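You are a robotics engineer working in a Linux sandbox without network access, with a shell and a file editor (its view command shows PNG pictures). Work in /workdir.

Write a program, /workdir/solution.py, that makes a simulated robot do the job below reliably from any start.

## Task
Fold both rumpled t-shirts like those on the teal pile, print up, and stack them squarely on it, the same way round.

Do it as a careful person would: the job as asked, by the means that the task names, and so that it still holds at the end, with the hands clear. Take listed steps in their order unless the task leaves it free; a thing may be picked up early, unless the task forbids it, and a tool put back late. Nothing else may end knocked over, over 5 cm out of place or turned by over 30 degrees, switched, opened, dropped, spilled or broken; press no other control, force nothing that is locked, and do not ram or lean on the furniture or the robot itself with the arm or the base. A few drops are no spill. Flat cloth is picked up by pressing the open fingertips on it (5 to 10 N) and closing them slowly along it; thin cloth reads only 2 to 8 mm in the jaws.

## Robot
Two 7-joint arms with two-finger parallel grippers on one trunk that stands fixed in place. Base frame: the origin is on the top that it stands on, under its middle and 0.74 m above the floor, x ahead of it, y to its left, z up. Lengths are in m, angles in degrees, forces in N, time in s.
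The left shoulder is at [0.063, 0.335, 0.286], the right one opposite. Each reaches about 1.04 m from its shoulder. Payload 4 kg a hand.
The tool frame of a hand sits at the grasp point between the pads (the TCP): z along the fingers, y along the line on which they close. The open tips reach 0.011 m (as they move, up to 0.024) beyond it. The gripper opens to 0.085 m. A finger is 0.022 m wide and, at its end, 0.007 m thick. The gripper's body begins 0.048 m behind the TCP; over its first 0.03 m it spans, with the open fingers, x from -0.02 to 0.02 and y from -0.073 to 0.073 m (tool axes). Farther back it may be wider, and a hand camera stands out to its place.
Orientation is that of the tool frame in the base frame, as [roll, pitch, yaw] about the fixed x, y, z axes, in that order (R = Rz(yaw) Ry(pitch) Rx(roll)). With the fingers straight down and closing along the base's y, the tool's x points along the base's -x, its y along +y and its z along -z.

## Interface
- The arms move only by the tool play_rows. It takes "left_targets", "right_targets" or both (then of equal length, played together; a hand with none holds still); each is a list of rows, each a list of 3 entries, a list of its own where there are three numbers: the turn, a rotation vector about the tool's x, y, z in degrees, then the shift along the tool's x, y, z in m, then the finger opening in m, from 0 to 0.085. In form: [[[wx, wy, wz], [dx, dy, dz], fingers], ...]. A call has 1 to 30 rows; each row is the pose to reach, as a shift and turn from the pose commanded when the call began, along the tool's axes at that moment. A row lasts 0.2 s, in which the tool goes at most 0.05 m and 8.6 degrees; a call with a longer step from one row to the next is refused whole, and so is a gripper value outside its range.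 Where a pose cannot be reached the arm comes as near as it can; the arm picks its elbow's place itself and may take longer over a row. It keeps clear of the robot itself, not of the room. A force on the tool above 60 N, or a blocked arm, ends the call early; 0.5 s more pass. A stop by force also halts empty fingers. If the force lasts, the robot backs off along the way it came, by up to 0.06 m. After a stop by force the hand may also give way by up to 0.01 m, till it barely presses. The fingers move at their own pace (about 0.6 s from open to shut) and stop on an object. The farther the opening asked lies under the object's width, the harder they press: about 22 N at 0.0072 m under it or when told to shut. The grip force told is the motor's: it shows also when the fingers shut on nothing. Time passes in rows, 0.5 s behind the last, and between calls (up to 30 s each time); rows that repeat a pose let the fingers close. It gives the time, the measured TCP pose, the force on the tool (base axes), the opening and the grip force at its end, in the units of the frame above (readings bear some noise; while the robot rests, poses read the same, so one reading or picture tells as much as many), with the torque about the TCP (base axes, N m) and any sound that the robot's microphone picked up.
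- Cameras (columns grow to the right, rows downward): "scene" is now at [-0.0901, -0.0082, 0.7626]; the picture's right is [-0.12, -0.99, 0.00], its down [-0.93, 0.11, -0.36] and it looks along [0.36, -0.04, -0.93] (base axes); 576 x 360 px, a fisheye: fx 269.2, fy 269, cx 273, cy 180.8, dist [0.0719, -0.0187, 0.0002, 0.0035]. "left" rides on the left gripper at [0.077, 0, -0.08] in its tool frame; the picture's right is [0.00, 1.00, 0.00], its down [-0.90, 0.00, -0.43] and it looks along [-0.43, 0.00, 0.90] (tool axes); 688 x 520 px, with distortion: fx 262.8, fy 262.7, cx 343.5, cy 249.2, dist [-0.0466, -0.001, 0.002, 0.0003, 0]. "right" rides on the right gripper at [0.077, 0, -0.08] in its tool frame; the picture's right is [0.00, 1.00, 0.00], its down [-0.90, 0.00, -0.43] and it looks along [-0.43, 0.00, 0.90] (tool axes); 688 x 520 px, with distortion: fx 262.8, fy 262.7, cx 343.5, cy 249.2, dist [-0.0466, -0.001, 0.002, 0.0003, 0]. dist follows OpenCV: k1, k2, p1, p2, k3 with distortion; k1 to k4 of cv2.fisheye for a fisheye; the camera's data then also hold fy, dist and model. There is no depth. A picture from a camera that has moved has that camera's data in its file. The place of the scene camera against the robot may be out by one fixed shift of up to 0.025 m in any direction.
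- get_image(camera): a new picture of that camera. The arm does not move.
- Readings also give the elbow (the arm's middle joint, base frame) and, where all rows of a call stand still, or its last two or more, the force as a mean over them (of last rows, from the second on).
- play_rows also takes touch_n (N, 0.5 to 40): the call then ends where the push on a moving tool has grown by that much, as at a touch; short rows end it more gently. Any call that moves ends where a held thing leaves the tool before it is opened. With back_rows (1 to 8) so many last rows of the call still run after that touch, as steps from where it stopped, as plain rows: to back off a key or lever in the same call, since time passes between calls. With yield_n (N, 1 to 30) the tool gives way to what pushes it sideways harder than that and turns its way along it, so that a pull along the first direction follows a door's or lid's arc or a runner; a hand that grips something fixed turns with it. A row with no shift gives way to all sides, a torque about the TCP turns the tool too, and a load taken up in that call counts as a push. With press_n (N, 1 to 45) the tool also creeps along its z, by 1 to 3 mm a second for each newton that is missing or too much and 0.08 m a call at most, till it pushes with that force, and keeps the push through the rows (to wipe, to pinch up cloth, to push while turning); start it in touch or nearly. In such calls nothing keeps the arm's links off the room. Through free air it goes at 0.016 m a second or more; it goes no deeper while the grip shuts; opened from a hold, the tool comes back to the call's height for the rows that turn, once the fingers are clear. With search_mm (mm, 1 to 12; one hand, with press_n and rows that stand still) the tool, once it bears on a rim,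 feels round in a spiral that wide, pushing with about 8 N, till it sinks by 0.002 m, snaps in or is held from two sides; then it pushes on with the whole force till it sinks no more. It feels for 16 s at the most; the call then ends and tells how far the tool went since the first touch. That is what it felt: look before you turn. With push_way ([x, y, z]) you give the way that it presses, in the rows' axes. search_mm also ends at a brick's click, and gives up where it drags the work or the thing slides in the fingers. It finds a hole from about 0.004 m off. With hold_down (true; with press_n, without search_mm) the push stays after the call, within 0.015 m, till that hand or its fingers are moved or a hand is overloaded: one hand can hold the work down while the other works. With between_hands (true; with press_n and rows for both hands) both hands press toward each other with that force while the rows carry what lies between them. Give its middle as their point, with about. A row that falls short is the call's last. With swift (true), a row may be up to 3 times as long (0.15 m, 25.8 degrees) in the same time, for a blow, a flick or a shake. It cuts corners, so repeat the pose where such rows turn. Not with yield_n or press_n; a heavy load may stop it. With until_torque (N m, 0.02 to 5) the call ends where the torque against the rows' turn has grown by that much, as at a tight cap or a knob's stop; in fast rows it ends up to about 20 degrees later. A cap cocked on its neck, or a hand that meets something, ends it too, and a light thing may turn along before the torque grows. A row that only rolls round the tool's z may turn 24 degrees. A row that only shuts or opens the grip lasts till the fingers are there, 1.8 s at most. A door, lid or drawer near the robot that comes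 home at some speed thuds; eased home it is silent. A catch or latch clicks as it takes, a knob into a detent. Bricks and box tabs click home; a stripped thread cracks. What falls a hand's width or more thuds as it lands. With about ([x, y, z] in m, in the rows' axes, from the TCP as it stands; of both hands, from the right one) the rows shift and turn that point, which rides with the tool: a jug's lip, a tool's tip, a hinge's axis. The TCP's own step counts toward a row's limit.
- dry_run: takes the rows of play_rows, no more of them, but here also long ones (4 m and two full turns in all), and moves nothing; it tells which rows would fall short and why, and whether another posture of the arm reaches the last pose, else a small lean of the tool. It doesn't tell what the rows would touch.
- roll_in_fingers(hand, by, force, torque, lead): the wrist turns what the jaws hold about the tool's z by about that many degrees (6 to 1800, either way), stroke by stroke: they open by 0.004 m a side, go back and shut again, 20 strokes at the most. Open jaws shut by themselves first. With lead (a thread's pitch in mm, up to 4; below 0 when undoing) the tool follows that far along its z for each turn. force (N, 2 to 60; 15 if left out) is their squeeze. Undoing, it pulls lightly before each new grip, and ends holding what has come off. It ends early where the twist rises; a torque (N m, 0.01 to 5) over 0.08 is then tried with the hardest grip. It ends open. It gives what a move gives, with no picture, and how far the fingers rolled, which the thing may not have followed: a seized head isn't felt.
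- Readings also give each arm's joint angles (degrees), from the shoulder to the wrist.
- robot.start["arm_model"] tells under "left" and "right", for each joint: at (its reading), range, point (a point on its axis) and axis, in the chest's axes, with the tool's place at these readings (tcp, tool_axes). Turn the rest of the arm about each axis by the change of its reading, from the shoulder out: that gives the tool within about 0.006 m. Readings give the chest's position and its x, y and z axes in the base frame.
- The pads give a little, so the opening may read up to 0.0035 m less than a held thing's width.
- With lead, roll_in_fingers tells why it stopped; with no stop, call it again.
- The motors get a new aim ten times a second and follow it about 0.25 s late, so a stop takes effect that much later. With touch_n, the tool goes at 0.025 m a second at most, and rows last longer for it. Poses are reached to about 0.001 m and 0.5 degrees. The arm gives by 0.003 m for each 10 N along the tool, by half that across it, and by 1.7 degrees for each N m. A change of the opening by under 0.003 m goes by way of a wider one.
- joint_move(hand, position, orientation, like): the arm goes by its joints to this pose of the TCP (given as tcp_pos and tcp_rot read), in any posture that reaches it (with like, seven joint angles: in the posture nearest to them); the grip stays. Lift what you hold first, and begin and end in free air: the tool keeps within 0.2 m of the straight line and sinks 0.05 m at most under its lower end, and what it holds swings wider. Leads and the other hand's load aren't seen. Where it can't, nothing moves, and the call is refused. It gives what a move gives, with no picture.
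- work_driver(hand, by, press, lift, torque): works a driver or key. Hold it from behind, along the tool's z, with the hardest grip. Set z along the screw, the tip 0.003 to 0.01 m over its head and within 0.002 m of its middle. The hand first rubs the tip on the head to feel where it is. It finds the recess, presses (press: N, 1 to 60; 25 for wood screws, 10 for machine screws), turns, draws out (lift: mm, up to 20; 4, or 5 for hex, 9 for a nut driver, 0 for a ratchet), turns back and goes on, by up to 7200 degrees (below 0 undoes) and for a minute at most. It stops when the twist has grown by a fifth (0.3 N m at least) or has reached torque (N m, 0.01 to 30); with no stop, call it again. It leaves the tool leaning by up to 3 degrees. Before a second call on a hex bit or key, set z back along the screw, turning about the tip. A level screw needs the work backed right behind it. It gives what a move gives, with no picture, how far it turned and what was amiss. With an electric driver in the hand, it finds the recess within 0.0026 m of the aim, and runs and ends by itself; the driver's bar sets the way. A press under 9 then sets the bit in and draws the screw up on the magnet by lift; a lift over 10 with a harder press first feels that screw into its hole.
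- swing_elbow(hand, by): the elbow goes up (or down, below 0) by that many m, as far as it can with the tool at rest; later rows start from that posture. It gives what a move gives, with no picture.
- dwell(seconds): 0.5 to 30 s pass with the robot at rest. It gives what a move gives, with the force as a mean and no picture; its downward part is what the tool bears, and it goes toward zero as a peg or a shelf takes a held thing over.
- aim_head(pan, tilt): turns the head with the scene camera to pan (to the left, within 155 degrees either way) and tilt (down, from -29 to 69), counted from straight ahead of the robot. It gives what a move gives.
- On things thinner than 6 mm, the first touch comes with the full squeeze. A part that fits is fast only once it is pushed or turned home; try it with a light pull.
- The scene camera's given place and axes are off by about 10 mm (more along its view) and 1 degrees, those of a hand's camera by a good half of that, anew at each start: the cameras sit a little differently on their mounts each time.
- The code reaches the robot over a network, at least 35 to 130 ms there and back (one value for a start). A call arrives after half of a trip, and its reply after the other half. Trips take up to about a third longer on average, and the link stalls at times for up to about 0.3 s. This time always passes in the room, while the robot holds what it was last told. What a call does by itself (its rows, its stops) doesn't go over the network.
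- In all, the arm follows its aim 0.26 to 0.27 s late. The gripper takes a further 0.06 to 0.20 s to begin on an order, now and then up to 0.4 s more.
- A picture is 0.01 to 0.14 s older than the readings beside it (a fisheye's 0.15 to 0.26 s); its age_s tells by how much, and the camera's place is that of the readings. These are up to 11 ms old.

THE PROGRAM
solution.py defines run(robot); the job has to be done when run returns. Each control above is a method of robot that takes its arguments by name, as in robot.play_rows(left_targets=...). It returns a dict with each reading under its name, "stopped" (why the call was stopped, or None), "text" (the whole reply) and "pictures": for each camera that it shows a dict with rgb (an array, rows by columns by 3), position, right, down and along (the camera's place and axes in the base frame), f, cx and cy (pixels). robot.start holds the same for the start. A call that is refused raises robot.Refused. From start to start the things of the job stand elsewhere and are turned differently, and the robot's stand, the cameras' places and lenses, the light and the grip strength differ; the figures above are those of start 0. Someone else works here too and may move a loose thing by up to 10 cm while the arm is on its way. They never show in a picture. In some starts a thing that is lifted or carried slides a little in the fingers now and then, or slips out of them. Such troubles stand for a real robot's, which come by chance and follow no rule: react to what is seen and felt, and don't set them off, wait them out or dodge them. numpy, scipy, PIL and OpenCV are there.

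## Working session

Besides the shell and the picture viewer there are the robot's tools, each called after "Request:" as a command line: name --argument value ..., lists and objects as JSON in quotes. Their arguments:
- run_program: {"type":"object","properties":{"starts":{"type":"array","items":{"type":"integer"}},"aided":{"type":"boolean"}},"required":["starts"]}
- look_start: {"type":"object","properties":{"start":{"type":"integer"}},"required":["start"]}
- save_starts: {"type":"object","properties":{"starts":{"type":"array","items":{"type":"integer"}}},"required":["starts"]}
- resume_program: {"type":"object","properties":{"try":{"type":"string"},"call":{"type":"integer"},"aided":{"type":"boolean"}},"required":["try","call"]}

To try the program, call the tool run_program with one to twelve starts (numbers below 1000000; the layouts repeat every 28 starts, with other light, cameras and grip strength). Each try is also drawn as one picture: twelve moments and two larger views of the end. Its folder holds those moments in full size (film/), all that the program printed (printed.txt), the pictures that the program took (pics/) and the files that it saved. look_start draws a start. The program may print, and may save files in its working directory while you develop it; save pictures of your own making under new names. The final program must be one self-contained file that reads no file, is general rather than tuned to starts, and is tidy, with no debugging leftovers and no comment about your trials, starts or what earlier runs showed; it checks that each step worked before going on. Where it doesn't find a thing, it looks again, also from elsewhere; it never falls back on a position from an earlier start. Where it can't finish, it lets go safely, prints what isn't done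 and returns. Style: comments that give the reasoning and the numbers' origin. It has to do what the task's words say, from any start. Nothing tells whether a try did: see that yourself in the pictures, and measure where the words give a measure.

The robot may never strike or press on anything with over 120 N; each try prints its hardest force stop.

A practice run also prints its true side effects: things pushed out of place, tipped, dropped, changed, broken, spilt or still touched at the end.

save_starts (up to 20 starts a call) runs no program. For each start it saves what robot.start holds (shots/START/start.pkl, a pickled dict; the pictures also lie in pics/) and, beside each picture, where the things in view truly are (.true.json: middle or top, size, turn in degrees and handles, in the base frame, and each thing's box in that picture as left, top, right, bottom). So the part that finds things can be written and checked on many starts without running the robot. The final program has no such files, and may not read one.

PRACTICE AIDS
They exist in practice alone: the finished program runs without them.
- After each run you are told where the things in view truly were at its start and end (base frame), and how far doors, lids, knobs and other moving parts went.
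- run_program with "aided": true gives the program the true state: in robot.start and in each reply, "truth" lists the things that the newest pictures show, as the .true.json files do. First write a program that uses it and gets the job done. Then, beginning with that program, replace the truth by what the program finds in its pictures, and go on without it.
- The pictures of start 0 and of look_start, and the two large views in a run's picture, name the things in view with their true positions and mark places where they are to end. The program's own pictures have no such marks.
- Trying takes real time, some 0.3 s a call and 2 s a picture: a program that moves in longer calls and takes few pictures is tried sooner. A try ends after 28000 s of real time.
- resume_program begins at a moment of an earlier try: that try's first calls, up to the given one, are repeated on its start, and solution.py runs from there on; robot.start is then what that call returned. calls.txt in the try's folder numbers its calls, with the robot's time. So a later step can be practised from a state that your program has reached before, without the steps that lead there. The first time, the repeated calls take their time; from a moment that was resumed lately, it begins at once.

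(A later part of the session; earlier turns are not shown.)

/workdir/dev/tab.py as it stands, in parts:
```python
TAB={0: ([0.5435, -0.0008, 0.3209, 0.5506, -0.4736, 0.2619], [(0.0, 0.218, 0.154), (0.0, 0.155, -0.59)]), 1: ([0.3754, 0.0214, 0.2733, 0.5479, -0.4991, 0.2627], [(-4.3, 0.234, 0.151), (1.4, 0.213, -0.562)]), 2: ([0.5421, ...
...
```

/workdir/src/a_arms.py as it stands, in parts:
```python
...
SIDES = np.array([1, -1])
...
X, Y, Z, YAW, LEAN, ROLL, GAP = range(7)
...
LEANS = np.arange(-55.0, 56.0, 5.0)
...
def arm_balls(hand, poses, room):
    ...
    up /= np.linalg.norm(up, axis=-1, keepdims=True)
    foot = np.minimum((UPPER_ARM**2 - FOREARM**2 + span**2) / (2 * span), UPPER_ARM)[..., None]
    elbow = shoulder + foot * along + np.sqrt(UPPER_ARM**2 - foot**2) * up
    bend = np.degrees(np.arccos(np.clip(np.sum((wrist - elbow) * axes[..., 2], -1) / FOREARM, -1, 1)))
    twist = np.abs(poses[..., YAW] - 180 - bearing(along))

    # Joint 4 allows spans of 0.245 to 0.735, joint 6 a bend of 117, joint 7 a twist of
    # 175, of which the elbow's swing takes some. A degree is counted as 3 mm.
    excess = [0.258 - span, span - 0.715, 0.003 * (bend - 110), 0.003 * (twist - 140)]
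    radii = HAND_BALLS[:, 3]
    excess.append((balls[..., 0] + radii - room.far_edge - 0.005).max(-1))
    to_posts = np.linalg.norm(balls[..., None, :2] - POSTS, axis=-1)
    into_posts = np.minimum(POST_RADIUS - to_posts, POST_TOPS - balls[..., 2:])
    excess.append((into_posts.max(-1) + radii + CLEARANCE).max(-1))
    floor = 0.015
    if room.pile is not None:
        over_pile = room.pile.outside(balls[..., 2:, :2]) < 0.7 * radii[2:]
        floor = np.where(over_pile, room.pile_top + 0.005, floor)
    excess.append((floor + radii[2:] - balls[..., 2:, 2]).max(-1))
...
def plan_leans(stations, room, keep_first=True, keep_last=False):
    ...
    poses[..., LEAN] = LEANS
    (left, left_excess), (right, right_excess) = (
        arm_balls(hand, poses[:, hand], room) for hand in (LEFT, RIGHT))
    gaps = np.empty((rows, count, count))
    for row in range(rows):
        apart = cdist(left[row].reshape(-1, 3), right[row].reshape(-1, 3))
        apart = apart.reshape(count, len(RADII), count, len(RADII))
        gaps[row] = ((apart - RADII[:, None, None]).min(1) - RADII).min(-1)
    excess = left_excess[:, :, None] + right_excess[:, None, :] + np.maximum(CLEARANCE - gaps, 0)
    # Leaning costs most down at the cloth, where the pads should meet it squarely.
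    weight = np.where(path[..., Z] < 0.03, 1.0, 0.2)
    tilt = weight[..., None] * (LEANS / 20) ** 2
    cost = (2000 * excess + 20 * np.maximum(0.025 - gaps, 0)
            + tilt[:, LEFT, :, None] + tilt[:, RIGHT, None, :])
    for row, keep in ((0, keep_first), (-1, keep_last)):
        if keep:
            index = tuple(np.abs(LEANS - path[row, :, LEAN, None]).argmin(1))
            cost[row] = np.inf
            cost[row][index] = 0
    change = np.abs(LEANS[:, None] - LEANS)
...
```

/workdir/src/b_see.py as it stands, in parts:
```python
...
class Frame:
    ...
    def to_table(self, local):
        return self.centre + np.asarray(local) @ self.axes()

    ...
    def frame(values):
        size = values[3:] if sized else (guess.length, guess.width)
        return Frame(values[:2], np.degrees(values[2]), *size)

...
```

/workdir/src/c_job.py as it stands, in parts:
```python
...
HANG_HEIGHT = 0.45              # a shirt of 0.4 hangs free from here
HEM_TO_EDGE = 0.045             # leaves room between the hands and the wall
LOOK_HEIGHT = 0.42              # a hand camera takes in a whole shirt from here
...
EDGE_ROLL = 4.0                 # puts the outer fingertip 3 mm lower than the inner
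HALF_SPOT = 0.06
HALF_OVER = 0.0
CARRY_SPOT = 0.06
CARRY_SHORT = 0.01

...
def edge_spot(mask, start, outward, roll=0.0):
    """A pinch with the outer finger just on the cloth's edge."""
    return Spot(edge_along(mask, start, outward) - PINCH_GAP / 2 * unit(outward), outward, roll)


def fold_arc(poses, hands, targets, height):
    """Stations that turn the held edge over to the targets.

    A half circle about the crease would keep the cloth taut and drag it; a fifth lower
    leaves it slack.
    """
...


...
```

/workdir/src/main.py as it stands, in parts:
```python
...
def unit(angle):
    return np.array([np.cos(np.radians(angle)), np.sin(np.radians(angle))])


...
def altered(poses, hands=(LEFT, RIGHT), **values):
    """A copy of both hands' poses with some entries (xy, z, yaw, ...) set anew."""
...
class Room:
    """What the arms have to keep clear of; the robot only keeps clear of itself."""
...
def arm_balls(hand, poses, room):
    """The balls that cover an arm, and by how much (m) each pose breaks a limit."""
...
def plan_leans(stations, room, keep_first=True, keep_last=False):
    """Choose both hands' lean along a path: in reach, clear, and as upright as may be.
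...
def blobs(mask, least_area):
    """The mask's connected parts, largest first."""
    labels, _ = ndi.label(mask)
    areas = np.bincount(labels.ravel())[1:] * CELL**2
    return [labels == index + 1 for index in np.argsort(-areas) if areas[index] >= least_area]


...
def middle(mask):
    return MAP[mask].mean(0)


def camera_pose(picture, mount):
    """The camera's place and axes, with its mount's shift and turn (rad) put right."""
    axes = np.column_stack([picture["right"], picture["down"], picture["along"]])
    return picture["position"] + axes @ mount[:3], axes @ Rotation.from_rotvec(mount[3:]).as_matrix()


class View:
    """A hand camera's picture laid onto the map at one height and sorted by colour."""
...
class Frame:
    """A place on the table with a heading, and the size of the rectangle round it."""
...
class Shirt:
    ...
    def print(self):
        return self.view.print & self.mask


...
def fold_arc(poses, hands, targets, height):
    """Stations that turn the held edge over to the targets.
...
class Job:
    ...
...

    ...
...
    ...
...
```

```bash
    end = altered(poses, hands, xy=targets, z=height, roll=0)
    radius = np.linalg.norm((end - poses)[:, :Z], axis=1) / 2
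    stations = []
    for angle in np.linspace(0, np.pi, 9 + int(radius.max() / 0.03))[1:]:
        station = poses + (end - poses) * (1 - np.cos(angle)) / 2
        station[:, Z] += 0.8 * radius * np.sin(angle)
        stations.append(station)
    return stations


def abreast(poses, centre, height, span, heading=0.0):
    """Both hands side by side, a span apart, facing the heading."""
    return altered(poses, xy=centre + np.outer(SIDES, unit(heading + 90)) * span / 2,
                   z=height, yaw=180 + heading, roll=0)


def span_of(poses):
    return np.linalg.norm(poses[LEFT, :Z] - poses[RIGHT, :Z])


class Job:
    def __init__(self, robot):
        self.robot, self.room = robot, Room()
        self.arms = Arms(robot, self.room)
        self.mounts = np.zeros((2, 6))
        self.model = None       # the pile's size before anything was put on it
        self.holding = []
        self.stacked = 0

    # ---- looking

    def view(self, hand, height=CLOTH_HEIGHT):
        picture = self.robot.get_image(camera=HANDS[hand])["pictures"][HANDS[hand]]
        return View(picture, self.mounts[hand], height, self.room.far_edge if self.model else np.inf)

    @staticmethod
    def look_pose(point, height=LOOK_HEIGHT):
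        """A pose that has the point in the middle of the picture's free part.

        That part looks straight down at a lean of 7; the camera is 0.07 ahead of the tips.
        Nearer to the robot than 0.24 the wrist cannot bend enough, so the hand leans.
        """
        x = max(point[0] - 0.05, 0.24)
        lean = 7 - np.degrees(np.arctan2(x + 0.07 - point[0], height + 0.1))
        return np.array([x, point[1], height, 180, 5 * round(lean / 5), 0, 0.085])

    def work_centre(self):
        """The middle of the free place, left of the pile, where shirts are laid out."""
        pile = self.room.pile
        return np.array([self.room.far_edge - HEM_TO_EDGE - SHIRT_LENGTH / 2,
                         pile.centre[1] + pile.width / 2 + HALF_BODY + 0.055])

    def rest_pose(self):
        """The left camera over the work place and the right one over the pile."""
        return np.array([self.look_pose(self.work_centre()), self.look_pose(self.room.pile.centre, 0.27)])

    def survey(self):
        """Find the pile and the table's far edge, and calibrate the cameras on the pile."""
        arms, room = self.arms, self.room
        start = np.array([[0.36, y, 0.4, 180, 10, 0, 0.085] for y in (0.1, -0.35)])
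        # Draw back before turning, or the cameras would swing into the wall.
        arms.play([altered(arms.pose, xy=start[:, :Z]), start])
        for shift in ([0, 0], [-0.1, 0], [0, -0.15], [0, 0.15]):
            arms.travel(altered(start, xy=start[:, :Z] + shift))
            views = [self.view(hand, 0.04) for hand in (LEFT, RIGHT)]
            found = folded_shirts(views[RIGHT]) or folded_shirts(views[LEFT])
            if found:
                break
        else:
            raise Stuck("the pile was not found")
        room.pile, room.pile_top = found[0][1], 0.04
        room.far_edge = self.far_edge(views[LEFT].picture) - 0.01      # not calibrated yet
        self.calibrate(views)
        room.far_edge = self.far_edge(views[LEFT].picture)
        self.look_at_pile()
        self.model = room.pile

    def far_edge(self, picture):
        table = ndi.binary_opening(View(picture, self.mounts[LEFT], 0).table, iterations=2)
        ahead = np.abs(MAP[0, :, 1] - picture["position"][1]) < 0.15
        return np.median(np.where(table, MAP[..., 0], 0)[:, ahead].max(0))

    def calibrate(self, views):
        """Find how the hand cameras sit on their mounts, and the pile's height.

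        The pile's flower is seen from several sides and heights; the mounts are right
        when all lines of sight meet. That takes errors of about 9 mm down to 2.
        """
        arms, room = self.arms, self.room
        sightings = list(enumerate(views))
        aside = np.array([0.33, min(room.pile.centre[1] - 0.35, -0.5), 0.3, 180, 0, 0, 0.085])
        for offset, height, yaw, lean in (((0, 0.1), 0.3, 265, -10), ((-0.07, 0.08), 0.16, 180, 0),
                                          ((-0.02, 0.02), 0.3, 110, 20)):
            try:
                arms.travel(np.array([[*(room.pile.centre + offset), height, yaw, lean, 0, 0.085], aside]))
                sightings.append((LEFT, self.view(LEFT, 0.04)))
            except Setback:
                continue
        arms.travel(self.rest_pose())
        sightings.append((RIGHT, self.view(RIGHT, 0.04)))

        rays = []
        for hand, view in sightings:
            flower = view.flower_near(room.pile.centre, 0.08)
            if flower is not None and sample(depth_map(view.seen), flower) > 0.02:
                position, axes = camera_pose(view.picture, self.mounts[hand])
                rays.append((hand, view.picture, ([*flower, view.height] - position) @ axes))
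        spread = np.array([0.004] * 3 + [0.008] * 3)    # the mounts' stated play, per axis

        def misses(values):
            mounts, flower = values[:12].reshape(2, 6), values[12:]
            errors = [(mounts / spread).ravel(), [(flower[2] - 0.04) / 0.02]]
            for hand, picture, ray in rays:
                position, axes = camera_pose(picture, mounts[hand])
                sight = axes @ ray
                hit = position + sight * (flower[2] - position[2]) / sight[2]
                errors.append((hit - flower)[:2] / 0.0006)      # a third of a pixel
            return np.concatenate(errors)

        result = least_squares(misses, [0] * 12 + [*room.pile.centre, 0.04], x_scale=0.01)
        if np.abs(result.fun).max() < 5:        # else the pile moved meanwhile
            self.mounts, room.pile_top = result.x[:12].reshape(2, 6), result.x[14]

    def look_at_pile(self):
        """Find the pile anew, as it is loose; returns how ragged its outline is."""
        room = self.room
        for shift in ([0, 0], [-0.06, -0.06], [0.03, -0.1]):
            poses = self.rest_pose()
            poses[RIGHT, :Z] += shift
            self.arms.travel(poses)
            # The outline is that of the top shirt's rounded side, half its thickness down.
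            found = [pair for pair in folded_shirts(self.view(RIGHT, room.pile_top - PACKET_THICKNESS / 2))
                     if np.linalg.norm(pair[1].centre - room.pile.centre) < 0.15]
            if found:
                ragged, room.pile = found[0]
                return ragged
        raise Setback("the pile does not show a folded shirt")

    def look_at_shirt(self, places):
        """The first loose shirt seen from over one of the places, in full view."""
        for place in places:
            for _ in range(3):
                hand = LEFT if place[1] > self.room.pile.centre[1] + 0.1 else RIGHT
                poses = self.rest_pose()
                poses[hand] = self.look_pose(place)
                if hand == LEFT and place[1] < poses[RIGHT, Y] + 0.22:
                    poses[RIGHT, Y] = place[1] - 0.22
                self.arms.travel(poses)
                view = self.view(hand)
                found = blobs(view.cloth & ~self.hidden_by_pile(view), SHIRT_AREA)
                if not found:
                    break
                shirt = Shirt(view, found[0])
                cut = depth_map(view.seen)[shirt.mask].min() < 2 * CELL
                centre = (MAP[shirt.mask].min(0) + MAP[shirt.mask].max(0)) / 2
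                if not cut or np.linalg.norm(centre - place) < 0.02:
                    return shirt
                place = centre
            else:
                return shirt
        raise Stuck("no loose shirt was found")

    def hidden_by_pile(self, view):
        """The cells that the pile covers in a view of the table top."""
        camera = view.picture["position"]
        covered = [self.room.pile.outside(MAP + (camera[:2] - MAP) * height / camera[2]) < 0.02
                   for height in np.linspace(0, self.room.pile_top, 3)]
        return np.any(covered, 0)

    # ---- taking hold and letting go

    def take(self, shirt, choices, route):
        """Pinch the shirt at the first of the choices from which the route can be run.

        A choice maps hands to spots; route gives the stations that follow the pinch.
        Returns the choice taken.
        """
        for group in choices:
            plans = [(self.plan_pinch(spots, yaws, route), spots) for spots in group
                     for yaws in itertools.product((90, 270), repeat=len(spots))]
            plans = [pair for pair in plans if pair[0] and pair[0].fits]
            if plans:
                break
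        else:
            raise Setback("the cloth is out of reach")
        plan, spots = min(plans, key=lambda pair: pair[0].cost)
        hands = list(spots)
        down = next(poses for poses in plan.path if poses[hands, Z].max() < 1e-6)
        self.arms.travel(altered(down, hands, z=HOVER))
        self.check_unmoved(shirt, hands[0])
        self.pinch(down, hands)
        for _ in range(2):
            missed = [hand for hand in hands if self.arms.width(hand) < EMPTY]
            if missed:      # try again, a little farther into the cloth
                for hand in missed:
                    down[hand, :Z] -= 0.008 * unit(spots[hand].outward)
                lifted = altered(self.arms.pose, missed, z=0.025)
                self.arms.play([lifted, altered(lifted, missed, gap=PINCH_GAP)], missed)
                self.pinch(down, missed)
        self.holding = hands
        self.check_hold()
        return spots

    def plan_pinch(self, spots, near_yaws, route):
        """The plan for pinching with each hand turned one of the two possible ways."""
        down = self.rest_pose()
        down[:, Y], down[:, Z] = (0.36, -0.42), 0.25    # where an idle hand waits
        down[:, X] = 0.4
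        for (hand, spot), near_yaw in zip(spots.items(), near_yaws):
            # The fingers close along yaw + 90; a positive roll lowers the one at yaw - 90.
            yaw = near_yaw + (spot.outward + 90 - near_yaw + 90) % 180 - 90
            roll = spot.roll * unit(spot.outward) @ unit(yaw - 90)
            down[hand] = [*spot.point, 0, yaw, 0, roll, PINCH_GAP]
            if abs(yaw - 180 - bearing(spot.point - SHOULDERS[hand, :2])) > 150:
                return None
        stations = [altered(down, spots, z=HOVER), down, *route(down, spots)]
        return plan_leans(stations, self.room, keep_first=False)

    def check_unmoved(self, shirt, hand):
        """Make sure from close by that nobody has moved the shirt since it was seen."""
        view = self.view(hand)
        depth = depth_map(shirt.mask)
        close = np.linalg.norm(MAP - self.arms.pose[hand, :Z], axis=-1) < 0.1
        close &= shirt.view.seen & ~self.hidden_by_pile(view)
        # Rumples seen at a slant shift the outline by up to 2 cm.
        if area(close & ((view.table & (depth > 0.015)) | (view.teal & (depth < -0.02)))) > 0.0006:
            raise Setback("the shirt has moved")

    def pinch(self, down, hands):
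        """Press the open fingertips on the cloth and close them slowly along it."""
        # A leaning or rolled fingertip touches with its corner, that much earlier.
        corner = (0.011 * np.abs(np.sin(np.radians(down[hands, LEAN])))
                  + PINCH_GAP / 2 * np.abs(np.sin(np.radians(down[hands, ROLL]))))
        self.arms.play([altered(down, hands, z=corner + 0.003)], hands, shift=0.025)
        here = self.arms.pose.copy()
        # Rows that only close the grip would each wait for the fingers, so these also
        # turn the hand by a trifle: two rows to build up the push, five to close.
        closing = [altered(here, hands, gap=PINCH_GAP * (1 - row / 5), yaw=here[hands, YAW] + 0.6 * row)
                   for row in range(1, 6)]
        shut = [altered(here, hands, gap=0, yaw=here[hands, YAW] + turn) for turn in (1.5, 0)]
        self.arms.play([here, here, *closing, *shut], hands, press_n=PINCH_PRESS)

    def check_hold(self):
        if any(self.arms.width(hand) < EMPTY / 4 for hand in self.holding):
            raise Setback("a hand holds no cloth")

    def carry(self, stations):
        self.arms.follow(stations)
        self.check_hold()

    def let_go(self):
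        """Open the fingers a little, so that they do not drag the cloth, and lift them."""
        hands, self.holding = self.holding, []
        opened = altered(self.arms.pose, hands, gap=PINCH_GAP)
        self.arms.play([opened, opened, altered(opened, hands, z=opened[hands, Z] + 0.05)], hands)

    def stretch(self, limit):
        """Move the hands apart until the edge between them is taut."""
        poses = self.arms.pose.copy()
        across = (poses[LEFT, :Z] - poses[RIGHT, :Z]) / span_of(poses)
        wide = altered(poses, xy=poses[:, :Z] + np.outer(SIDES, across) * (limit - span_of(poses)) / 2)
        # A pinch holds about 6 N; the stop comes late enough to add 1 N to this.
        self.arms.play([wide], shift=0.005, touch_n=1.5)
        self.check_hold()
        return span_of(self.arms.pose) - 0.006

    def put_down(self):
        """After a setback, lay what the hands still hold on the work place."""
        arms = self.arms
        held = [hand for hand in self.holding if arms.width(hand) >= EMPTY / 4]
        if held and arms.pose[held, Z].max() > 0.15:
            centre, span = self.work_centre(), max(span_of(arms.pose), 0.2)
            high = abreast(arms.pose, centre + [0.1, 0], HANG_HEIGHT + 0.05, span)
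            try:
                arms.follow([altered(arms.pose, z=HANG_HEIGHT + 0.05), high,
                             abreast(high, centre + [0.1, 0], 0.3, span),
                             abreast(high, centre - [0.12, 0], 0.04, span)])
            except Setback:
                pass
        elif held:
            arms.follow([altered(arms.pose, held, z=np.minimum(arms.pose[held, Z], 0.04))])
        if self.holding:
            self.let_go()

    # ---- opening a shirt

    def lift_route(self, poses, start):
        """Stations that take a pinched shirt up and hang it over the start point."""
        centre, span = poses[:, :Z].mean(0), max(span_of(poses) - 0.02, 0.17)
        stations = [altered(poses, z=0.08)]
        if centre[1] < self.room.pile.centre[1] + 0.1:
            # From beyond the pile, pass between it and the head pole.
            lane = (self.room.pile.centre[0] - self.room.pile.length / 2) / 2 + 0.06
            across = np.outer(SIDES, [0, span / 2])
            stations += [altered(poses, xy=[lane, min(centre[1] + 0.1, -0.3)] + across, z=0.3),
                         altered(poses, xy=[lane, -0.25] + across, z=HANG_HEIGHT + 0.02),
                         abreast(poses, np.array([lane + 0.03, start[1]]), HANG_HEIGHT + 0.02, span)]
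        else:
            stations.append(abreast(poses, (centre + start) / 2, 0.33, span))
        return stations + [abreast(poses, start, HANG_HEIGHT, span)]

    def open_up(self, shirt, collar_way):
        """Hang the shirt from two corners of its collar end and lay it down hem first.

        It is laid toward the robot, so that the print goes down and the hem lies open
        at the far side.
        """
        centre = middle(shirt.mask)
        chest = centre + 0.08 * unit(collar_way)
        if area(shirt.print) > 0.0003:
            chest = middle(shirt.print)
        # Shoulders and sleeves are within 0.22 of the print. The wider apart and the
        # nearer to the collar end two corners are, the more surely the rest falls open.
        corners = [corner for corner in hull_corners(shirt.mask) if np.linalg.norm(corner - chest) < 0.22]
        up = unit(bearing(chest - centre))
        pairs = sorted(itertools.combinations(corners, 2),
                       key=lambda pair: -np.linalg.norm(pair[0] - pair[1]) - 0.6 * np.mean(pair, 0) @ up)
        choices = []
        for pair in pairs[:4]:
            left, right = sorted((inside_corner(shirt.mask, corner) for corner in pair), key=lambda p: -p[1])
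            outward = bearing(left - right)
            # A hand can only lean across its closing line, as a long reach needs.
            choices += [[{LEFT: Spot(left, outward + turn), RIGHT: Spot(right, outward + 180)} for turn in turns]
                        for turns in ([0], [90, 60, 120])]
        work = self.work_centre()
        start = work + [0.16, 0.01]
        self.take(shirt, choices, lambda poses, _: self.lift_route(poses, start))
        self.carry(self.lift_route(self.arms.pose, start))
        span = self.stretch(0.36)
        # The last 0.07 of the way drag the hem, which rolls out corners tucked under it.
        self.carry([abreast(self.arms.pose, work + [ahead, 0.01], height, span)
                    for ahead, height in ((0.17, 0.38), (0.09, 0.27), (-0.16, 0.045), (-0.19, 0.015))])
        self.let_go()

    def spread(self, shirt):
        """Hang the shirt from its two far corners and lay it down collar first."""
        points = MAP[shirt.mask]
        left, right = (inside_corner(shirt.mask, points[(points @ unit(38 * side)).argmax()]) for side in SIDES)
        outward = bearing(left - right)
        work = self.work_centre()
        start = work - [0.13, 0]
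        self.take(shirt, [[{LEFT: Spot(left, outward), RIGHT: Spot(right, outward + 180)}]],
                  lambda poses, _: self.lift_route(poses, start))
        self.carry(self.lift_route(self.arms.pose, start))
        span = self.stretch(0.32)
        self.carry([abreast(self.arms.pose, work + [ahead, 0], height, span)
                    for ahead, height in ((-0.21, 0.41), (-0.2, 0.35), (-0.07, 0.245), (0.135, 0.036), (0.184, 0.011))])
        self.let_go()

    # ---- folding

    def fold_side(self, shirt, frame, side, crease):
        """Turn in what stands out beyond the crease on one side: sleeve and hem corner."""
        local = frame.to_local(MAP[shirt.mask]) * [1, side]
        outward = frame.heading + 90 * side
        upper = local[local[:, 0] < 0]
        sleeve = upper[upper[:, 1] > upper[:, 1].max() - 0.025, 0].mean()
        spots = [edge_spot(shirt.mask, frame.to_table([along, 0]), outward)
                 for along in (np.clip(sleeve, -0.12, -0.04), 0.178)]

        def route(poses, spots):
            local = frame.to_local(np.array([spot.point for spot in spots.values()]))
            local[:, 1] = 2 * side * (crease - 0.004) - local[:, 1]
            return fold_arc(poses, spots, frame.to_table(local), 0.016)

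        spots = self.take(shirt, [[dict(enumerate(order)) for order in (spots, spots[::-1])]], route)
        self.carry(route(self.arms.pose, spots))
        self.let_go()

    def fold_half(self, shirt, frame):
        """Turn the collar end over onto the hem, which brings the print on top."""
        spots = {hand: edge_spot(shirt.mask, frame.to_table([-0.1, side * HALF_SPOT]), frame.heading + 180, EDGE_ROLL)
                 for hand, side in enumerate(SIDES)}

        def route(poses, spots):
            local = frame.to_local(np.array([spot.point for spot in spots.values()]))
            return fold_arc(poses, spots, frame.to_table(local * [-1, 1] + [HALF_OVER, 0]), 0.018)

        self.take(shirt, [[spots]], route)
        self.carry(route(self.arms.pose, spots))
        self.let_go()

    def stack(self, shirt, packet):
        """Hang the folded shirt from its collar end and lay it on the pile, crease first."""
        room, pile = self.room, self.room.pile
        spots = {hand: edge_spot(shirt.mask, packet.to_table([0, side * CARRY_SPOT]), packet.heading, EDGE_ROLL)
                 for hand, side in enumerate(SIDES)}
        held = packet.to_local(np.array([spot.point for spot in spots.values()]))
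        hang = held[:, 0].mean() + packet.length / 2
        top = room.pile_top

        def route(poses, _):
            def station(frame, back, height):
                return altered(poses, xy=frame.to_table(held - [back, 0]), z=height, roll=0,
                               yaw=poses[:, YAW] + wrap(frame.heading - packet.heading))

            clear = top + hang + 0.04
            stations = [station(packet, 0.03, 0.08), station(packet, 0.6 * hang, 0.85 * hang),
                        station(packet, hang, clear), station(pile, hang + CARRY_SHORT, clear)]
            return stations + [station(pile, hang * (1 - part) + CARRY_SHORT, top + 0.012 + (hang - 0.015) * (1 - part**1.5))
                               for part in np.linspace(0, 1, 9)]

        self.take(shirt, [[spots]], route)
        self.carry(route(self.arms.pose, spots))
        self.let_go()
        room.pile_top += PACKET_THICKNESS

    # ---- one shirt from rumpled to stacked

    def next_step(self, shirt, stage):
        """Do what the shirt's look calls for; returns the stage that should then be reached."""
        work, crease = self.work_centre(), self.model.width / 2
        if stage == "rumpled":
            self.open_up(shirt, 0)
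            return "open"
        if stage == "open":
            self.spread(shirt)
            return "flat"
        if stage == "folded":
            guess = Frame(middle(shirt.mask), 0, self.model.length, self.model.width)
            packet, _ = fit_frame(shirt.mask, guess, rectangle, sized=True)
            self.look_at_pile()
            self.stack(shirt, packet)
            return "stacked"
        halves = {"flat": (HALF_BODY, HALF_BODY), "one side": (HALF_BODY, crease), "strip": (crease, crease)}[stage]
        frame, depths = fit_frame(shirt.mask, Frame(work, 0), lambda _: shirt_outline(halves))
        if stage == "flat":
            if area(shirt.print) > 0.0003 or np.abs(depths).reshape(4, -1).mean(1).max() > 0.015:
                self.open_up(shirt, 180)
                return "open"
            self.fold_side(shirt, frame, -1, crease)
            return "one side"
        if stage == "one side":
            self.fold_side(shirt, frame, 1, crease)
            return "strip"
        self.fold_half(shirt, frame)
        return "folded"

    def do_shirt(self, stage="rumpled"):
        work = self.work_centre()
        elsewhere = [np.array(place) for place in ((0.18, -0.55), (0.18, 0.15), (0.45, -0.6), (0.2, -0.2))]
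        places = [work, *elsewhere]
        for _ in range(12):
            try:
                shirt = self.look_at_shirt(places)
                stage = self.next_step(shirt, stage)
                if stage == "stacked":
                    self.stacked += 1
                    return
            except Setback as setback:
                print(f"Setback: {setback}.")
                if self.holding and stage in ("open", "folded"):
                    stage = "rumpled"
                self.put_down()
        raise Stuck("a shirt would not lie right")


def run(robot):
    job = Job(robot)
    try:
        job.survey()
        for _ in range(2):
            job.do_shirt()
        job.look_at_pile()
    except (Stuck, Setback, robot.Refused) as reason:
        print(f"Not done: {2 - job.stacked} of 2 shirts are not on the pile, because {reason}.")
        job.put_down()
E
cat src/a_arms.py src/b_see.py src/c_job.py > src/main.py; python3 -c "
import sys; sys.path.insert(0,'src'); import main"; wc -l src/main.py; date
```

```text
983 src/main.py
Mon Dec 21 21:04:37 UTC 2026
```

```bash
cd /workdir && cat > dev/mock.py <<'E'
import sys,pickle,cv2,numpy as np,json,time
sys.path[:0]=['dev','src']
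import main as M, tab
from scipy.spatial.transform import Rotation as R
from scipy import ndimage as ndi
BROWN=np.array([150,108,68.])
def sprite(pic,at,z=0.005,cut=None):
    v=M.View(pic,np.zeros(6),z); bl=M.blobs(v.cloth,0.015); m=min(bl,key=lambda b:np.linalg.norm(M.middle(b)-at))
    rgb=v.rgb*(BROWN/np.median(v.rgb[v.table],0)); return np.dstack([rgb,m*255.]).astype('f4')
def P(r,i): return pickle.load(open(f'runs/{r}/pics.pkl','rb'))[i][1]
def load():
    S={}
    S['A']=sprite(P('013_start1',0),[.23,.15]); S['B']=sprite(P('013_start1',1),[.21,-.56])
    S['open']=sprite(P('008_start8',0),[.3,.11]); S['flat']=sprite(P('008_start8',2),[.35,.11])
    S['one side']=sprite(P('009_start8',0),[.35,.11]); S['strip']=sprite(P('010_start8',0),[.35,.11])
    S['pile']=sprite(pickle.load(open('shots/0/start.pkl','rb'))['pictures']['left'],[.44,-.2],0.035)
    return S
class Mock:
    class Refused(Exception): pass
    def __init__(s,i,S):
        s.i=i; s.S=S; s.start=pickle.load(open(f'shots/{i}/start.pkl','rb')); s.t=0; s.rows=0
        th=json.load(open(f'shots/{i}/pics/000_scene.true.json'))['things']
        s.pile=np.array(max((t for t in th if 'folded' in t['name']),key=lambda t:t['centre'][2])['centre'][:2]); s.off=s.pile-[.443,-.196]
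        s.p={h:np.array(s.start[h+'_tcp_pos']) for h in M.HANDS}; s.R={h:R.from_euler('xyz',s.start[h+'_tcp_rot'],degrees=True) for h in M.HANDS}; s.g={h:.085 for h in M.HANDS}
        s.things={}
        for k,n in enumerate('AB'):
            a1,x1,y1=tab.TAB[1][1][k]; a,x,y=tab.TAB[i][1][k]; s.things[n]=(n,np.array([x1,y1]),a-a1,np.array([x,y]),0.005)
        s.things['pile']=('pile',M.middle(S['pile'][...,3]>0),0,s.pile,0.038)
        rng=np.random.default_rng(i); s.err={h:rng.normal(size=6)*([.003]*3+[.006]*3) for h in M.HANDS}
        c=s.start['pictures']['left']; K=np.array([[c['f'],0,c['cx']],[0,c['fy'],c['cy']],[0,0,1.]]); s.c=c
        uv=np.moveaxis(np.indices((520,688))[::-1],0,-1).astype('f4').reshape(-1,1,2)
        s.rays=np.dstack([cv2.undistortPoints(uv,K,np.array(c['dist'])).reshape(520,688,2),np.ones((520,688))]).astype('f4')
    def reply(s,st=None):
        r={'stopped':st,'text':'','t':round(s.t,1)}
        for h in M.HANDS:
            r.update({h+'_tcp_pos':s.p[h].tolist(),h+'_tcp_rot':s.R[h].as_euler('xyz',degrees=True).tolist(),h+'_wrist_force':[0,0,0],h+'_gripper_width':max(s.g[h],.0035),h+'_finger_force':0,h+'_joint angles':[0]*7,h+'_elbow':[0,0,0]})
        return r
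    def play_rows(s,**k):
        st=None
        for h in M.HANDS:
            rows=k.get(h+'_targets')
            if not rows: continue
            assert 1<=len(rows)<=30
            if 'touch_n' in k: rows=rows[:4]; st='touch'
            p0,R0=s.p[h],s.R[h]
            for w,d,g in rows:
                p,Q=p0+R0.apply(d),R0*R.from_rotvec(w,degrees=True)
                assert np.linalg.norm(p-s.p[h])<=0.05,np.linalg.norm(p-s.p[h]); assert np.degrees((Q*s.R[h].inv()).magnitude())<=8.6; assert 0<=g<=.085
                s.p[h],s.R[h],s.g[h]=p,Q,g
            n=len(rows)
        s.t+=0.2*n+0.6
        return s.reply(st)
    def get_image(s,camera):
        A=s.R[camera].as_matrix(); C=A@np.array([[0,1,0],[-.9023,0,-.431],[-.431,0,.9023]]).T
        pic=dict(s.c,position=s.p[camera]+A@[.077,0,-.08],right=C[:,0],down=C[:,1],along=C[:,2])
        pos,ax=M.camera_pose(pic,s.err[camera]); d=s.rays@ax.T.astype('f4'); d[...,2]=np.minimum(d[...,2],-1e-3)
        hit=lambda z:(pos[:2]+d[...,:2]*((z-pos[2])/d[...,2:])).astype('f4')
        G=hit(0)-s.off; im=np.where(((G[...,0]<.63)&(G[...,0]>-.08)&(G[...,1]<.41)&(G[...,1]>-.82))[...,None],BROWN,[150,150,145.])
        for n,c0,a,c,z in sorted(s.things.values(),key=lambda t:t[4]):
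            L=((hit(z)-c)@np.array([M.unit(a),M.unit(a+90)]).T+c0-M.MAP_ORIGIN)/M.CELL
            w=cv2.remap(s.S[n],L[...,1].astype('f4'),L[...,0].astype('f4'),cv2.INTER_LINEAR); al=w[...,3:]/255; im=im*(1-al)+w[...,:3]*al
        pic['rgb']=im.clip(0,255).astype('u1'); s.t+=.1
        return dict(s.reply(),pictures={camera:pic})
def trial(i,S,verbose=False):
    r=Mock(i,S); out=[]; st={'k':'A'}
    J=type('J',(M.Job,),{})
    def next_step(s,shirt,stage):
        t0=time.process_time(); t1=r.t
        new=M.Job.next_step(s,shirt,stage); k=st['k']; w=s.work_centre()
        if new=='stacked': del r.things[k]; st['k']='B'; r.things['pile']=r.things['pile'][:4]+(s.room.pile_top-.005,)
        elif new=='folded': r.things[k]=('pile',r.things['pile'][1],0,w+[.1,0],0.01)
        else: r.things[k]=(new,np.array([.356,.109]),0,w+([-.02,0] if new=='open' else 0),.005)
        out.append(f'{new}:{r.t-t1:.0f}s/{time.process_time()-t0:.1f}'); return new
    def pinch(s,down,hands):
        if verbose: print('   ',np.round(down[hands][:,[0,1,3,4,5]],3).tolist())
        M.Job.pinch(s,down,hands)
    J.next_step=next_step; J.pinch=pinch
    j=J(r)
    try:
        j.survey(); out.append(f'survey {r.t:.0f}s e={np.round(1000*(j.room.pile.centre-r.pile),1)} top={j.room.pile_top:.3f} edge={j.room.far_edge:.3f} {j.model.length:.3f}x{j.model.width:.3f} h={j.model.heading:.1f}')
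        j.do_shirt(); j.do_shirt()
    except (M.Stuck,M.Setback) as e: out.append('FAIL '+str(e))
    print(i,f't={r.t:.0f}',*out,flush=True)
if __name__=='__main__':
    S=load()
    for i in eval(sys.argv[1]): trial(i,S,len(sys.argv)>2)
E
time python3 dev/mock.py "[0,5,9]" v
```

```text
    [[0.286, 0.27, 195.495, -5.0, 0.0], [0.342, 0.068, 195.495, 0.0, 0.0]]
    [[0.402, 0.236, 193.684, 0.0, 0.0], [0.458, 0.006, 193.684, 0.0, 0.0]]
    [[0.286, -0.044, 178.846, 0.0, 0.0], [0.558, -0.017, 178.846, 15.0, 0.0]]
    [[0.303, 0.252, 179.263, 0.0, 0.0], [0.564, 0.197, 359.263, -5.0, 0.0]]
Setback: the cloth is out of reach.
Setback: the cloth is out of reach.
Setback: the cloth is out of reach.
Setback: the cloth is out of reach.
Setback: the cloth is out of reach.
Setback: the cloth is out of reach.
Setback: the cloth is out of reach.
Setback: the cloth is out of reach.
0 t=95 survey 21s e=[-0.1 -0.3] top=0.038 edge=0.628 0.186x0.174 h=1.7 open:17s/1.3 flat:17s/1.1 one side:10s/1.1 strip:14s/1.2 FAIL a shirt would not lie right
    [[0.214, 0.328, 207.784, -20.0, 0.0], [0.312, 0.142, 207.784, 0.0, 0.0]]
    [[0.402, 0.288, 193.57, 0.0, 0.0], [0.458, 0.056, 193.57, 0.0, 0.0]]
    [[0.286, 0.008, 178.743, 0.0, 0.0], [0.558, 0.034, 358.743, -10.0, 0.0]]
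    [[0.564, 0.249, 179.261, 15.0, 0.0], [0.303, 0.304, 179.261, 0.0, 0.0]]
Setback: the cloth is out of reach.
Setback: the cloth is out of reach.
Setback: the cloth is out of reach.
Setback: the cloth is out of reach.
Setback: the cloth is out of reach.
Setback: the cloth is out of reach.
Setback: the cloth is out of reach.
Setback: the cloth is out of reach.
5 t=96 survey 21s e=[-1.   0.8] top=0.040 edge=0.628 0.188x0.174 h=1.1 open:17s/1.1 flat:17s/1.0 one side:14s/1.1 strip:11s/1.1 FAIL a shirt would not lie right
    [[0.184, 0.33, 208.787, -30.0, 0.0], [0.284, 0.148, 208.787, 0.0, 0.0]]
    [[0.354, 0.234, 193.325, 0.0, 0.0], [0.408, 0.006, 193.325, 0.0, 0.0]]
    [[0.243, -0.041, 179.652, 0.0, 0.0], [0.511, -0.014, 359.652, -15.0, 0.0]]
    [[0.257, 0.25, 177.634, -10.0, 0.0], [0.516, 0.194, 357.634, 0.0, 0.0]]
Setback: the cloth is out of reach.
Setback: the cloth is out of reach.
Setback: the cloth is out of reach.
Setback: the cloth is out of reach.
Setback: the cloth is out of reach.
Setback: the cloth is out of reach.
Setback: the cloth is out of reach.
Setback: the cloth is out of reach.
9 t=103 survey 21s e=[-0.2 -2.8] top=0.029 edge=0.578 0.190x0.177 h=1.9 open:17s/1.1 flat:17s/1.1 one side:14s/1.0 strip:14s/1.0 FAIL a shirt would not lie right
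real	1m1.911s
user	0m58.839s
sys	0m2.492s
```

```bash
cd /workdir && cat > dev/t1.py <<'E'
import sys; sys.path[:0]=['dev','src']
import main as M, numpy as np
np.set_printoptions(precision=3,suppress=True,linewidth=200)
for edge,yc in ((0.63,0.094),(0.63,0.144),(0.58,0.094)):
  room=M.Room(edge,M.Frame(np.array([edge-.187,yc-.29]),0,.2,.18),0.062)
  for hs in (0.06,0.07):
    xc=edge-0.045-0.2
    for yl,yr in ((270,90),(90,90),(270,270),(90,270)):
        down=np.array([[xc-.175,yc+hs,0,yl,0,0,.04],[xc-.175,yc-hs,0,yr,0,0,.04]])
        down[:,5]=[4*M.unit(180)@M.unit(y-90) for y in (yl,yr)]
        st=[M.altered(down,z=.055),down,*M.fold_arc(down,[0,1],down[:,:2]+[.35,0],.018)]
        p=M.plan_leans(st,room,keep_first=False)
        ex=np.array([M.arm_balls(h,p.path[:,h],room)[1] for h in (0,1)])
        print(edge,yc,hs,yl,yr,round(p.cost,1),round(p.excess,3),p.path[[2,len(p.path)//2,-1],:,4].tolist(),ex[:,[2,len(p.path)//2,-1]].tolist().__repr__()[:0],ex[:,[2,len(p.path)//2,-1]].round(3).tolist())
E
python3 dev/t1.py
```

```text
0.63 0.094 0.06 270 90 427.6 0.054 [[5.0, -30.0], [0.0, -10.0], [0.0, -5.0]]  [[0.029, 0.0, 0.0], [0.026, 0.0, 0.0]]
0.63 0.094 0.06 90 90 235.2 0.026 [[-10.0, -30.0], [10.0, -10.0], [10.0, -10.0]]  [[0.0, 0.0, 0.0], [0.026, 0.0, 0.0]]
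0.63 0.094 0.06 270 270 199.7 0.029 [[5.0, 20.0], [-10.0, 10.0], [-10.0, 10.0]]  [[0.029, 0.0, 0.0], [0.0, 0.0, 0.0]]
0.63 0.094 0.06 90 270 286.2 0.029 [[-15.0, 25.0], [20.0, 25.0], [20.0, 20.0]]  [[0.0, 0.0, 0.0], [0.0, 0.0, 0.0]]
0.63 0.094 0.07 270 90 433.1 0.054 [[5.0, -30.0], [0.0, -10.0], [0.0, -5.0]]  [[0.025, 0.0, 0.0], [0.029, 0.0, 0.0]]
0.63 0.094 0.07 90 90 231.2 0.029 [[-10.0, -30.0], [0.0, -10.0], [0.0, -10.0]]  [[0.0, 0.0, 0.0], [0.029, 0.0, 0.0]]
0.63 0.094 0.07 270 270 205.6 0.025 [[5.0, 10.0], [-5.0, 5.0], [-5.0, 5.0]]  [[0.025, 0.0, 0.0], [0.0, 0.0, 0.0]]
0.63 0.094 0.07 90 270 191.8 0.022 [[-20.0, 20.0], [15.0, 25.0], [15.0, 20.0]]  [[0.0, 0.0, 0.0], [0.0, 0.0, 0.0]]
0.63 0.144 0.06 270 90 440.0 0.055 [[10.0, -40.0], [0.0, -15.0], [0.0, -5.0]]  [[0.028, 0.0, 0.0], [0.027, 0.0, 0.0]]
0.63 0.144 0.06 90 90 253.5 0.027 [[-20.0, -40.0], [5.0, -15.0], [10.0, -10.0]]  [[0.0, 0.0, 0.0], [0.027, 0.0, 0.0]]
0.63 0.144 0.06 270 270 199.8 0.028 [[10.0, 25.0], [-10.0, 10.0], [-10.0, 10.0]]  [[0.028, 0.0, 0.0], [0.0, 0.0, 0.0]]
0.63 0.144 0.06 90 270 167.1 0.015 [[-20.0, 35.0], [20.0, 25.0], [20.0, 20.0]]  [[0.0, 0.0, 0.0], [0.0, 0.0, 0.0]]
0.63 0.144 0.07 270 90 451.1 0.055 [[15.0, -40.0], [0.0, -15.0], [0.0, -5.0]]  [[0.027, 0.0, 0.0], [0.025, 0.0, 0.0]]
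0.63 0.144 0.07 90 90 247.5 0.027 [[-20.0, -40.0], [0.0, -15.0], [0.0, -10.0]]  [[0.0, 0.0, 0.0], [0.025, 0.0, 0.0]]
0.63 0.144 0.07 270 270 213.5 0.027 [[15.0, 25.0], [-5.0, 5.0], [-5.0, 5.0]]  [[0.027, 0.0, 0.0], [0.0, 0.0, 0.0]]
0.63 0.144 0.07 90 270 92.4 0.01 [[-20.0, 30.0], [15.0, 25.0], [15.0, 20.0]]  [[0.0, 0.0, 0.0], [0.0, 0.0, 0.0]]
0.58 0.094 0.06 270 90 1161.6 0.117 [[0.0, -30.0], [0.0, -15.0], [0.0, -5.0]]  [[0.057, 0.0, 0.0], [0.06, 0.0, 0.0]]
0.58 0.094 0.06 90 90 627.8 0.06 [[-15.0, -30.0], [5.0, -15.0], [5.0, -15.0]]  [[0.0, 0.0, 0.0], [0.06, 0.0, 0.0]]
0.58 0.094 0.06 270 270 541.0 0.057 [[0.0, 15.0], [-10.0, 10.0], [-10.0, 10.0]]  [[0.057, 0.0, 0.0], [0.0, 0.0, 0.0]]
0.58 0.094 0.06 90 270 375.7 0.032 [[-15.0, 20.0], [20.0, 25.0], [20.0, 20.0]]  [[0.0, 0.0, 0.0], [0.0, 0.0, 0.0]]
0.58 0.094 0.07 270 90 1128.0 0.116 [[5.0, -30.0], [0.0, -15.0], [0.0, -5.0]]  [[0.059, 0.0, 0.0], [0.057, 0.0, 0.0]]
0.58 0.094 0.07 90 90 596.1 0.057 [[-15.0, -30.0], [0.0, -15.0], [0.0, -10.0]]  [[0.0, 0.0, 0.0], [0.057, 0.0, 0.0]]
0.58 0.094 0.07 270 270 536.2 0.059 [[5.0, 10.0], [-5.0, 5.0], [-5.0, 5.0]]  [[0.059, 0.0, 0.0], [0.0, 0.0, 0.0]]
0.58 0.094 0.07 90 270 270.5 0.023 [[-20.0, 20.0], [15.0, 25.0], [15.0, 20.0]]  [[0.0, 0.0, 0.0], [0.001, 0.0, 0.0]]
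```

```bash
cd /workdir && python3 - <<'E'
import re
p='src/a_arms.py'; s=open(p).read()
s=s.replace("0.003 * (twist - 140)","0.003 * (twist - 150)")
s=s.replace("tilt = weight[..., None] * (LEANS / 20) ** 2","tilt = weight[..., None] * (LEANS / 20) ** 2")
open(p,'w').write(s)
p='src/c_job.py'; s=open(p).read()
s=s.replace('''def fold_arc(poses, hands, targets, height):''','''def fold_arc(poses, hands, targets, height, turn=0.0):''')
s=s.replace('''end = altered(poses, hands, xy=targets, z=height, roll=0)''','''end = altered(poses, hands, xy=targets, z=height, roll=0, yaw=poses[list(hands), YAW] + turn)''')
s=s.replace('''        spots = {hand: edge_spot(shirt.mask, frame.to_table([-0.1, side * HALF_SPOT]), frame.heading + 180, EDGE_ROLL)
                 for hand, side in enumerate(SIDES)}
''','''        # The hands are turned a little with the slope of the shoulders, and back on the way.
        spots = {hand: edge_spot(shirt.mask, frame.to_table([-0.16, side * (HALF_SPOT - 0.003)]),
                                 frame.heading + 180 - side * HALF_TURN, EDGE_ROLL)
                 for hand, side in enumerate(SIDES)}
''')
s=s.replace('''frame.to_table(local * [-1, 1] + [HALF_OVER, 0]), 0.018)''','''frame.to_table(local * [-1, 1] + [HALF_OVER, 0]), 0.018, SIDES * HALF_TURN)''')
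s=s.replace("HALF_OVER = 0.0\n","HALF_OVER = 0.0\nHALF_TURN = 15.0\n")
s=s.replace('''        return plan_leans(stations, self.room, keep_first=False)
''','''        plan = plan_leans(stations, self.room, keep_first=False)
        plan.cost += np.sum(((down[:, YAW] - 180) / 50) ** 2)       # far from the joint's stops
        return plan
''')
open(p,'w').write(s)
E
cat > dev/mk.sh <<'E'
cat src/a_arms.py src/b_see.py src/c_job.py > src/main.py
E
sh dev/mk.sh; (python3 dev/mock.py "[0,9]" v > /tmp/m1 2>&1 & python3 dev/mock.py "[5,24]" v > /tmp/m2 2>&1; wait); cat /tmp/m1 /tmp/m2 | cut -c1-330
```

```text
    [[0.286, 0.27, 195.495, -5.0, 0.0], [0.342, 0.068, 195.495, 0.0, 0.0]]
    [[0.402, 0.236, 193.684, 0.0, 0.0], [0.458, 0.006, 193.684, 0.0, 0.0]]
    [[0.286, -0.044, 178.846, 0.0, 0.0], [0.558, -0.017, 178.846, 15.0, 0.0]]
    [[0.303, 0.252, 179.263, 0.0, 0.0], [0.564, 0.197, 179.263, 15.0, 0.0]]
    [[0.212, 0.146, 257.471, 10.0, 4.0], [0.214, 0.028, 107.471, -10.0, -4.0]]
Setback: the cloth is out of reach.
Setback: the cloth is out of reach.
Setback: the cloth is out of reach.
Setback: the cloth is out of reach.
Setback: the cloth is out of reach.
Setback: the cloth is out of reach.
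Setback: the cloth is out of reach.
0 t=145 survey 21s e=[-0.1 -0.3] top=0.038 edge=0.628 0.186x0.174 h=1.7 open:17s/1.3 flat:17s/1.0 one side:10s/1.0 strip:11s/1.2 folded:12s/1.1 FAIL a shirt would not lie right
    [[0.184, 0.33, 208.787, -30.0, 0.0], [0.284, 0.148, 208.787, 0.0, 0.0]]
    [[0.354, 0.234, 193.325, 0.0, 0.0], [0.408, 0.006, 193.325, 0.0, 0.0]]
    [[0.243, -0.041, 179.652, 0.0, 0.0], [0.511, -0.014, 179.652, 15.0, 0.0]]
    [[0.516, 0.194, 177.634, 15.0, 0.0], [0.257, 0.25, 177.634, 0.0, 0.0]]
    [[0.165, 0.144, 77.17, -15.0, -4.0], [0.167, 0.027, 107.17, -20.0, -4.0]]
Setback: the cloth is out of reach.
Setback: the cloth is out of reach.
Setback: the cloth is out of reach.
Setback: the cloth is out of reach.
Setback: the cloth is out of reach.
Setback: the cloth is out of reach.
Setback: the cloth is out of reach.
9 t=148 survey 21s e=[-0.2 -2.8] top=0.029 edge=0.578 0.190x0.177 h=1.9 open:17s/1.0 flat:17s/1.0 one side:10s/0.9 strip:11s/1.1 folded:12s/1.0 FAIL a shirt would not lie right
    [[0.214, 0.328, 207.784, -20.0, 0.0], [0.312, 0.142, 207.784, 0.0, 0.0]]
    [[0.402, 0.288, 193.57, 0.0, 0.0], [0.458, 0.056, 193.57, 0.0, 0.0]]
    [[0.286, 0.008, 178.743, 0.0, 0.0], [0.558, 0.034, 178.743, 15.0, 0.0]]
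    [[0.564, 0.249, 179.261, 15.0, 0.0], [0.303, 0.304, 179.261, 0.0, 0.0]]
    [[0.211, 0.198, 257.367, 20.0, 4.0], [0.213, 0.08, 107.367, -20.0, -4.0]]
Setback: the cloth is out of reach.
Setback: the cloth is out of reach.
Setback: the cloth is out of reach.
Setback: the cloth is out of reach.
Setback: the cloth is out of reach.
Setback: the cloth is out of reach.
Setback: the cloth is out of reach.
5 t=142 survey 21s e=[-1.   0.8] top=0.040 edge=0.628 0.188x0.174 h=1.1 open:17s/1.5 flat:17s/1.2 one side:10s/1.2 strip:11s/1.3 folded:12s/1.2 FAIL a shirt would not lie right
    [[0.194, 0.35, 222.678, -25.0, 0.0], [0.336, 0.196, 222.678, 0.0, 0.0]]
    [[0.402, 0.238, 193.57, 0.0, 0.0], [0.458, 0.006, 193.57, 0.0, 0.0]]
    [[0.287, -0.042, 179.064, 0.0, 0.0], [0.559, -0.016, 179.064, 15.0, 0.0]]
    [[0.565, 0.199, 178.997, 15.0, 0.0], [0.302, 0.252, 178.997, 0.0, 0.0]]
    [[0.212, 0.147, 257.302, 10.0, 4.0], [0.213, 0.029, 107.302, -10.0, -4.0]]
Setback: the cloth is out of reach.
Setback: the cloth is out of reach.
Setback: the cloth is out of reach.
Setback: the cloth is out of reach.
Setback: the cloth is out of reach.
Setback: the cloth is out of reach.
Setback: the cloth is out of reach.
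24 t=146 survey 21s e=[-0.9 -0.2] top=0.039 edge=0.628 0.188x0.175 h=2.9 open:17s/1.0 flat:17s/0.8 one side:10s/0.9 strip:11s/1.0 folded:12s/1.1 FAIL a shirt would not lie right
```

```bash
cd /workdir && sed -i 's/room.far_edge - 0.005).max/room.far_edge - 0.008).max/; s/excess = left_excess\[:, :, None\] + right_excess\[:, None, :\] + np.maximum(CLEARANCE - gaps, 0)/excess = left_excess[:, :, None] + right_excess[:, None, :] + np.maximum(CLEARANCE - gaps, 0)/' src/a_arms.py && sed -i 's/^HEM_TO_EDGE = 0.045 /HEM_TO_EDGE = 0.05  /' src/c_job.py && sh dev/mk.sh && cat > dev/t2.py <<'E'
import sys; sys.path[:0]=['dev','src']
import mock, main as M, numpy as np
np.set_printoptions(precision=4,suppress=True,linewidth=200)
S=mock.load()
ls=M.least_squares
def spy(f,x,**k):
    r=ls(f,x,**k)
    if len(x)==15: print(len(r.fun),r.fun[13:],r.x[12:])
    return r
M.least_squares=spy
for i in (9,0,7):
    r=mock.Mock(i,S); j=M.Job(r); j.survey(); print(r.err['left'],j.mounts[0],r.err['right'],j.mounts[1],sep='\n')
E
python3 dev/t2.py > /tmp/m1 & python3 dev/mock.py "[0,9]" v 2>&1 | cut -c1-400; wait; cat /tmp/m1
```

```text
    [[0.292, 0.27, 193.903, -5.0, 0.0], [0.342, 0.068, 193.903, 0.0, 0.0]]
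    [[0.398, 0.236, 193.103, 0.0, 0.0], [0.452, 0.004, 193.103, 0.0, 0.0]]
    [[0.282, -0.044, 179.265, 0.0, 0.0], [0.554, -0.016, 179.265, 10.0, 0.0]]
    [[0.558, 0.197, 179.464, 10.0, 0.0], [0.298, 0.252, 179.464, 0.0, 0.0]]
    [[0.208, 0.146, 257.435, 10.0, 4.0], [0.208, 0.028, 107.435, -10.0, -4.0]]
Setback: the cloth is out of reach.
Setback: the cloth is out of reach.
Setback: the cloth is out of reach.
Setback: the cloth is out of reach.
Setback: the cloth is out of reach.
Setback: the cloth is out of reach.
Setback: the cloth is out of reach.
0 t=145 survey 21s e=[-0.1 -0.3] top=0.038 edge=0.628 0.186x0.174 h=1.7 open:16s/0.9 flat:17s/1.0 one side:10s/1.1 strip:11s/0.9 folded:12s/1.1 FAIL a shirt would not lie right
    [[0.184, 0.33, 208.787, -30.0, 0.0], [0.284, 0.148, 208.787, 0.0, 0.0]]
    [[0.35, 0.234, 192.74, 0.0, 0.0], [0.402, 0.004, 192.74, 0.0, 0.0]]
    [[0.232, -0.042, 178.45, 0.0, 0.0], [0.502, -0.017, 178.45, 10.0, 0.0]]
    [[0.51, 0.195, 178.391, 15.0, 0.0], [0.252, 0.25, 178.391, 0.0, 0.0]]
    [[0.159, 0.144, 77.285, -15.0, -4.0], [0.162, 0.027, 107.285, -20.0, -4.0]]
Setback: the cloth is out of reach.
Setback: the cloth is out of reach.
Setback: the cloth is out of reach.
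Setback: the cloth is out of reach.
Setback: the cloth is out of reach.
Setback: the cloth is out of reach.
Setback: the cloth is out of reach.
9 t=147 survey 21s e=[-0.2 -2.8] top=0.029 edge=0.578 0.190x0.177 h=1.9 open:17s/1.0 flat:17s/0.9 one side:10s/1.0 strip:11s/1.0 folded:12s/1.1 FAIL a shirt would not lie right
25 [-0.0335  0.0879 -0.2335 -0.0398 -0.0041 -0.0038 -0.0194 -0.1274 -0.0059  0.0237  0.2963  0.0594] [ 0.4112 -0.2035  0.0293]
[-0.0024  0.0007 -0.005   0.0039  0.0069 -0.0027]
[-0.0009 -0.0022 -0.0009  0.0034  0.0036 -0.0011]
[ 0.0013  0.0008 -0.0012 -0.0052 -0.0122  0.0085]
[ 0.0005  0.0015  0.0009  0.001  -0.0011  0.0038]
25 [ 0.09   -0.0723  0.0582 -0.2886 -0.1586 -0.0599  0.036  -0.0054 -0.0812  0.0216  0.0557  0.4047] [ 0.4607 -0.2013  0.0379]
[ 0.0004 -0.0004  0.0019  0.0006 -0.0032  0.0022]
[ 0.0002 -0.0006  0.0019 -0.0003 -0.0025  0.0016]
[ 0.0039  0.0028 -0.0021 -0.0076 -0.0037  0.0002]
[ 0.0031  0.0035 -0.0013 -0.0046 -0.001  -0.0015]
25 [ 0.0173 -0.1655 -0.0346 -0.0048 -0.0189  0.1326 -0.2403  0.0302  0.1261 -0.0398  0.1504  0.0473] [ 0.4608 -0.1517  0.0365]
[ 0.      0.0009 -0.0008 -0.0053 -0.0027 -0.0059]
[ 0.      0.0004 -0.     -0.0053 -0.003  -0.0041]
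[ 0.0002  0.004  -0.0015 -0.0037  0.0029  0.0021]
[ 0.0011  0.0029  0.001  -0.0037  0.0011  0.0013]
```

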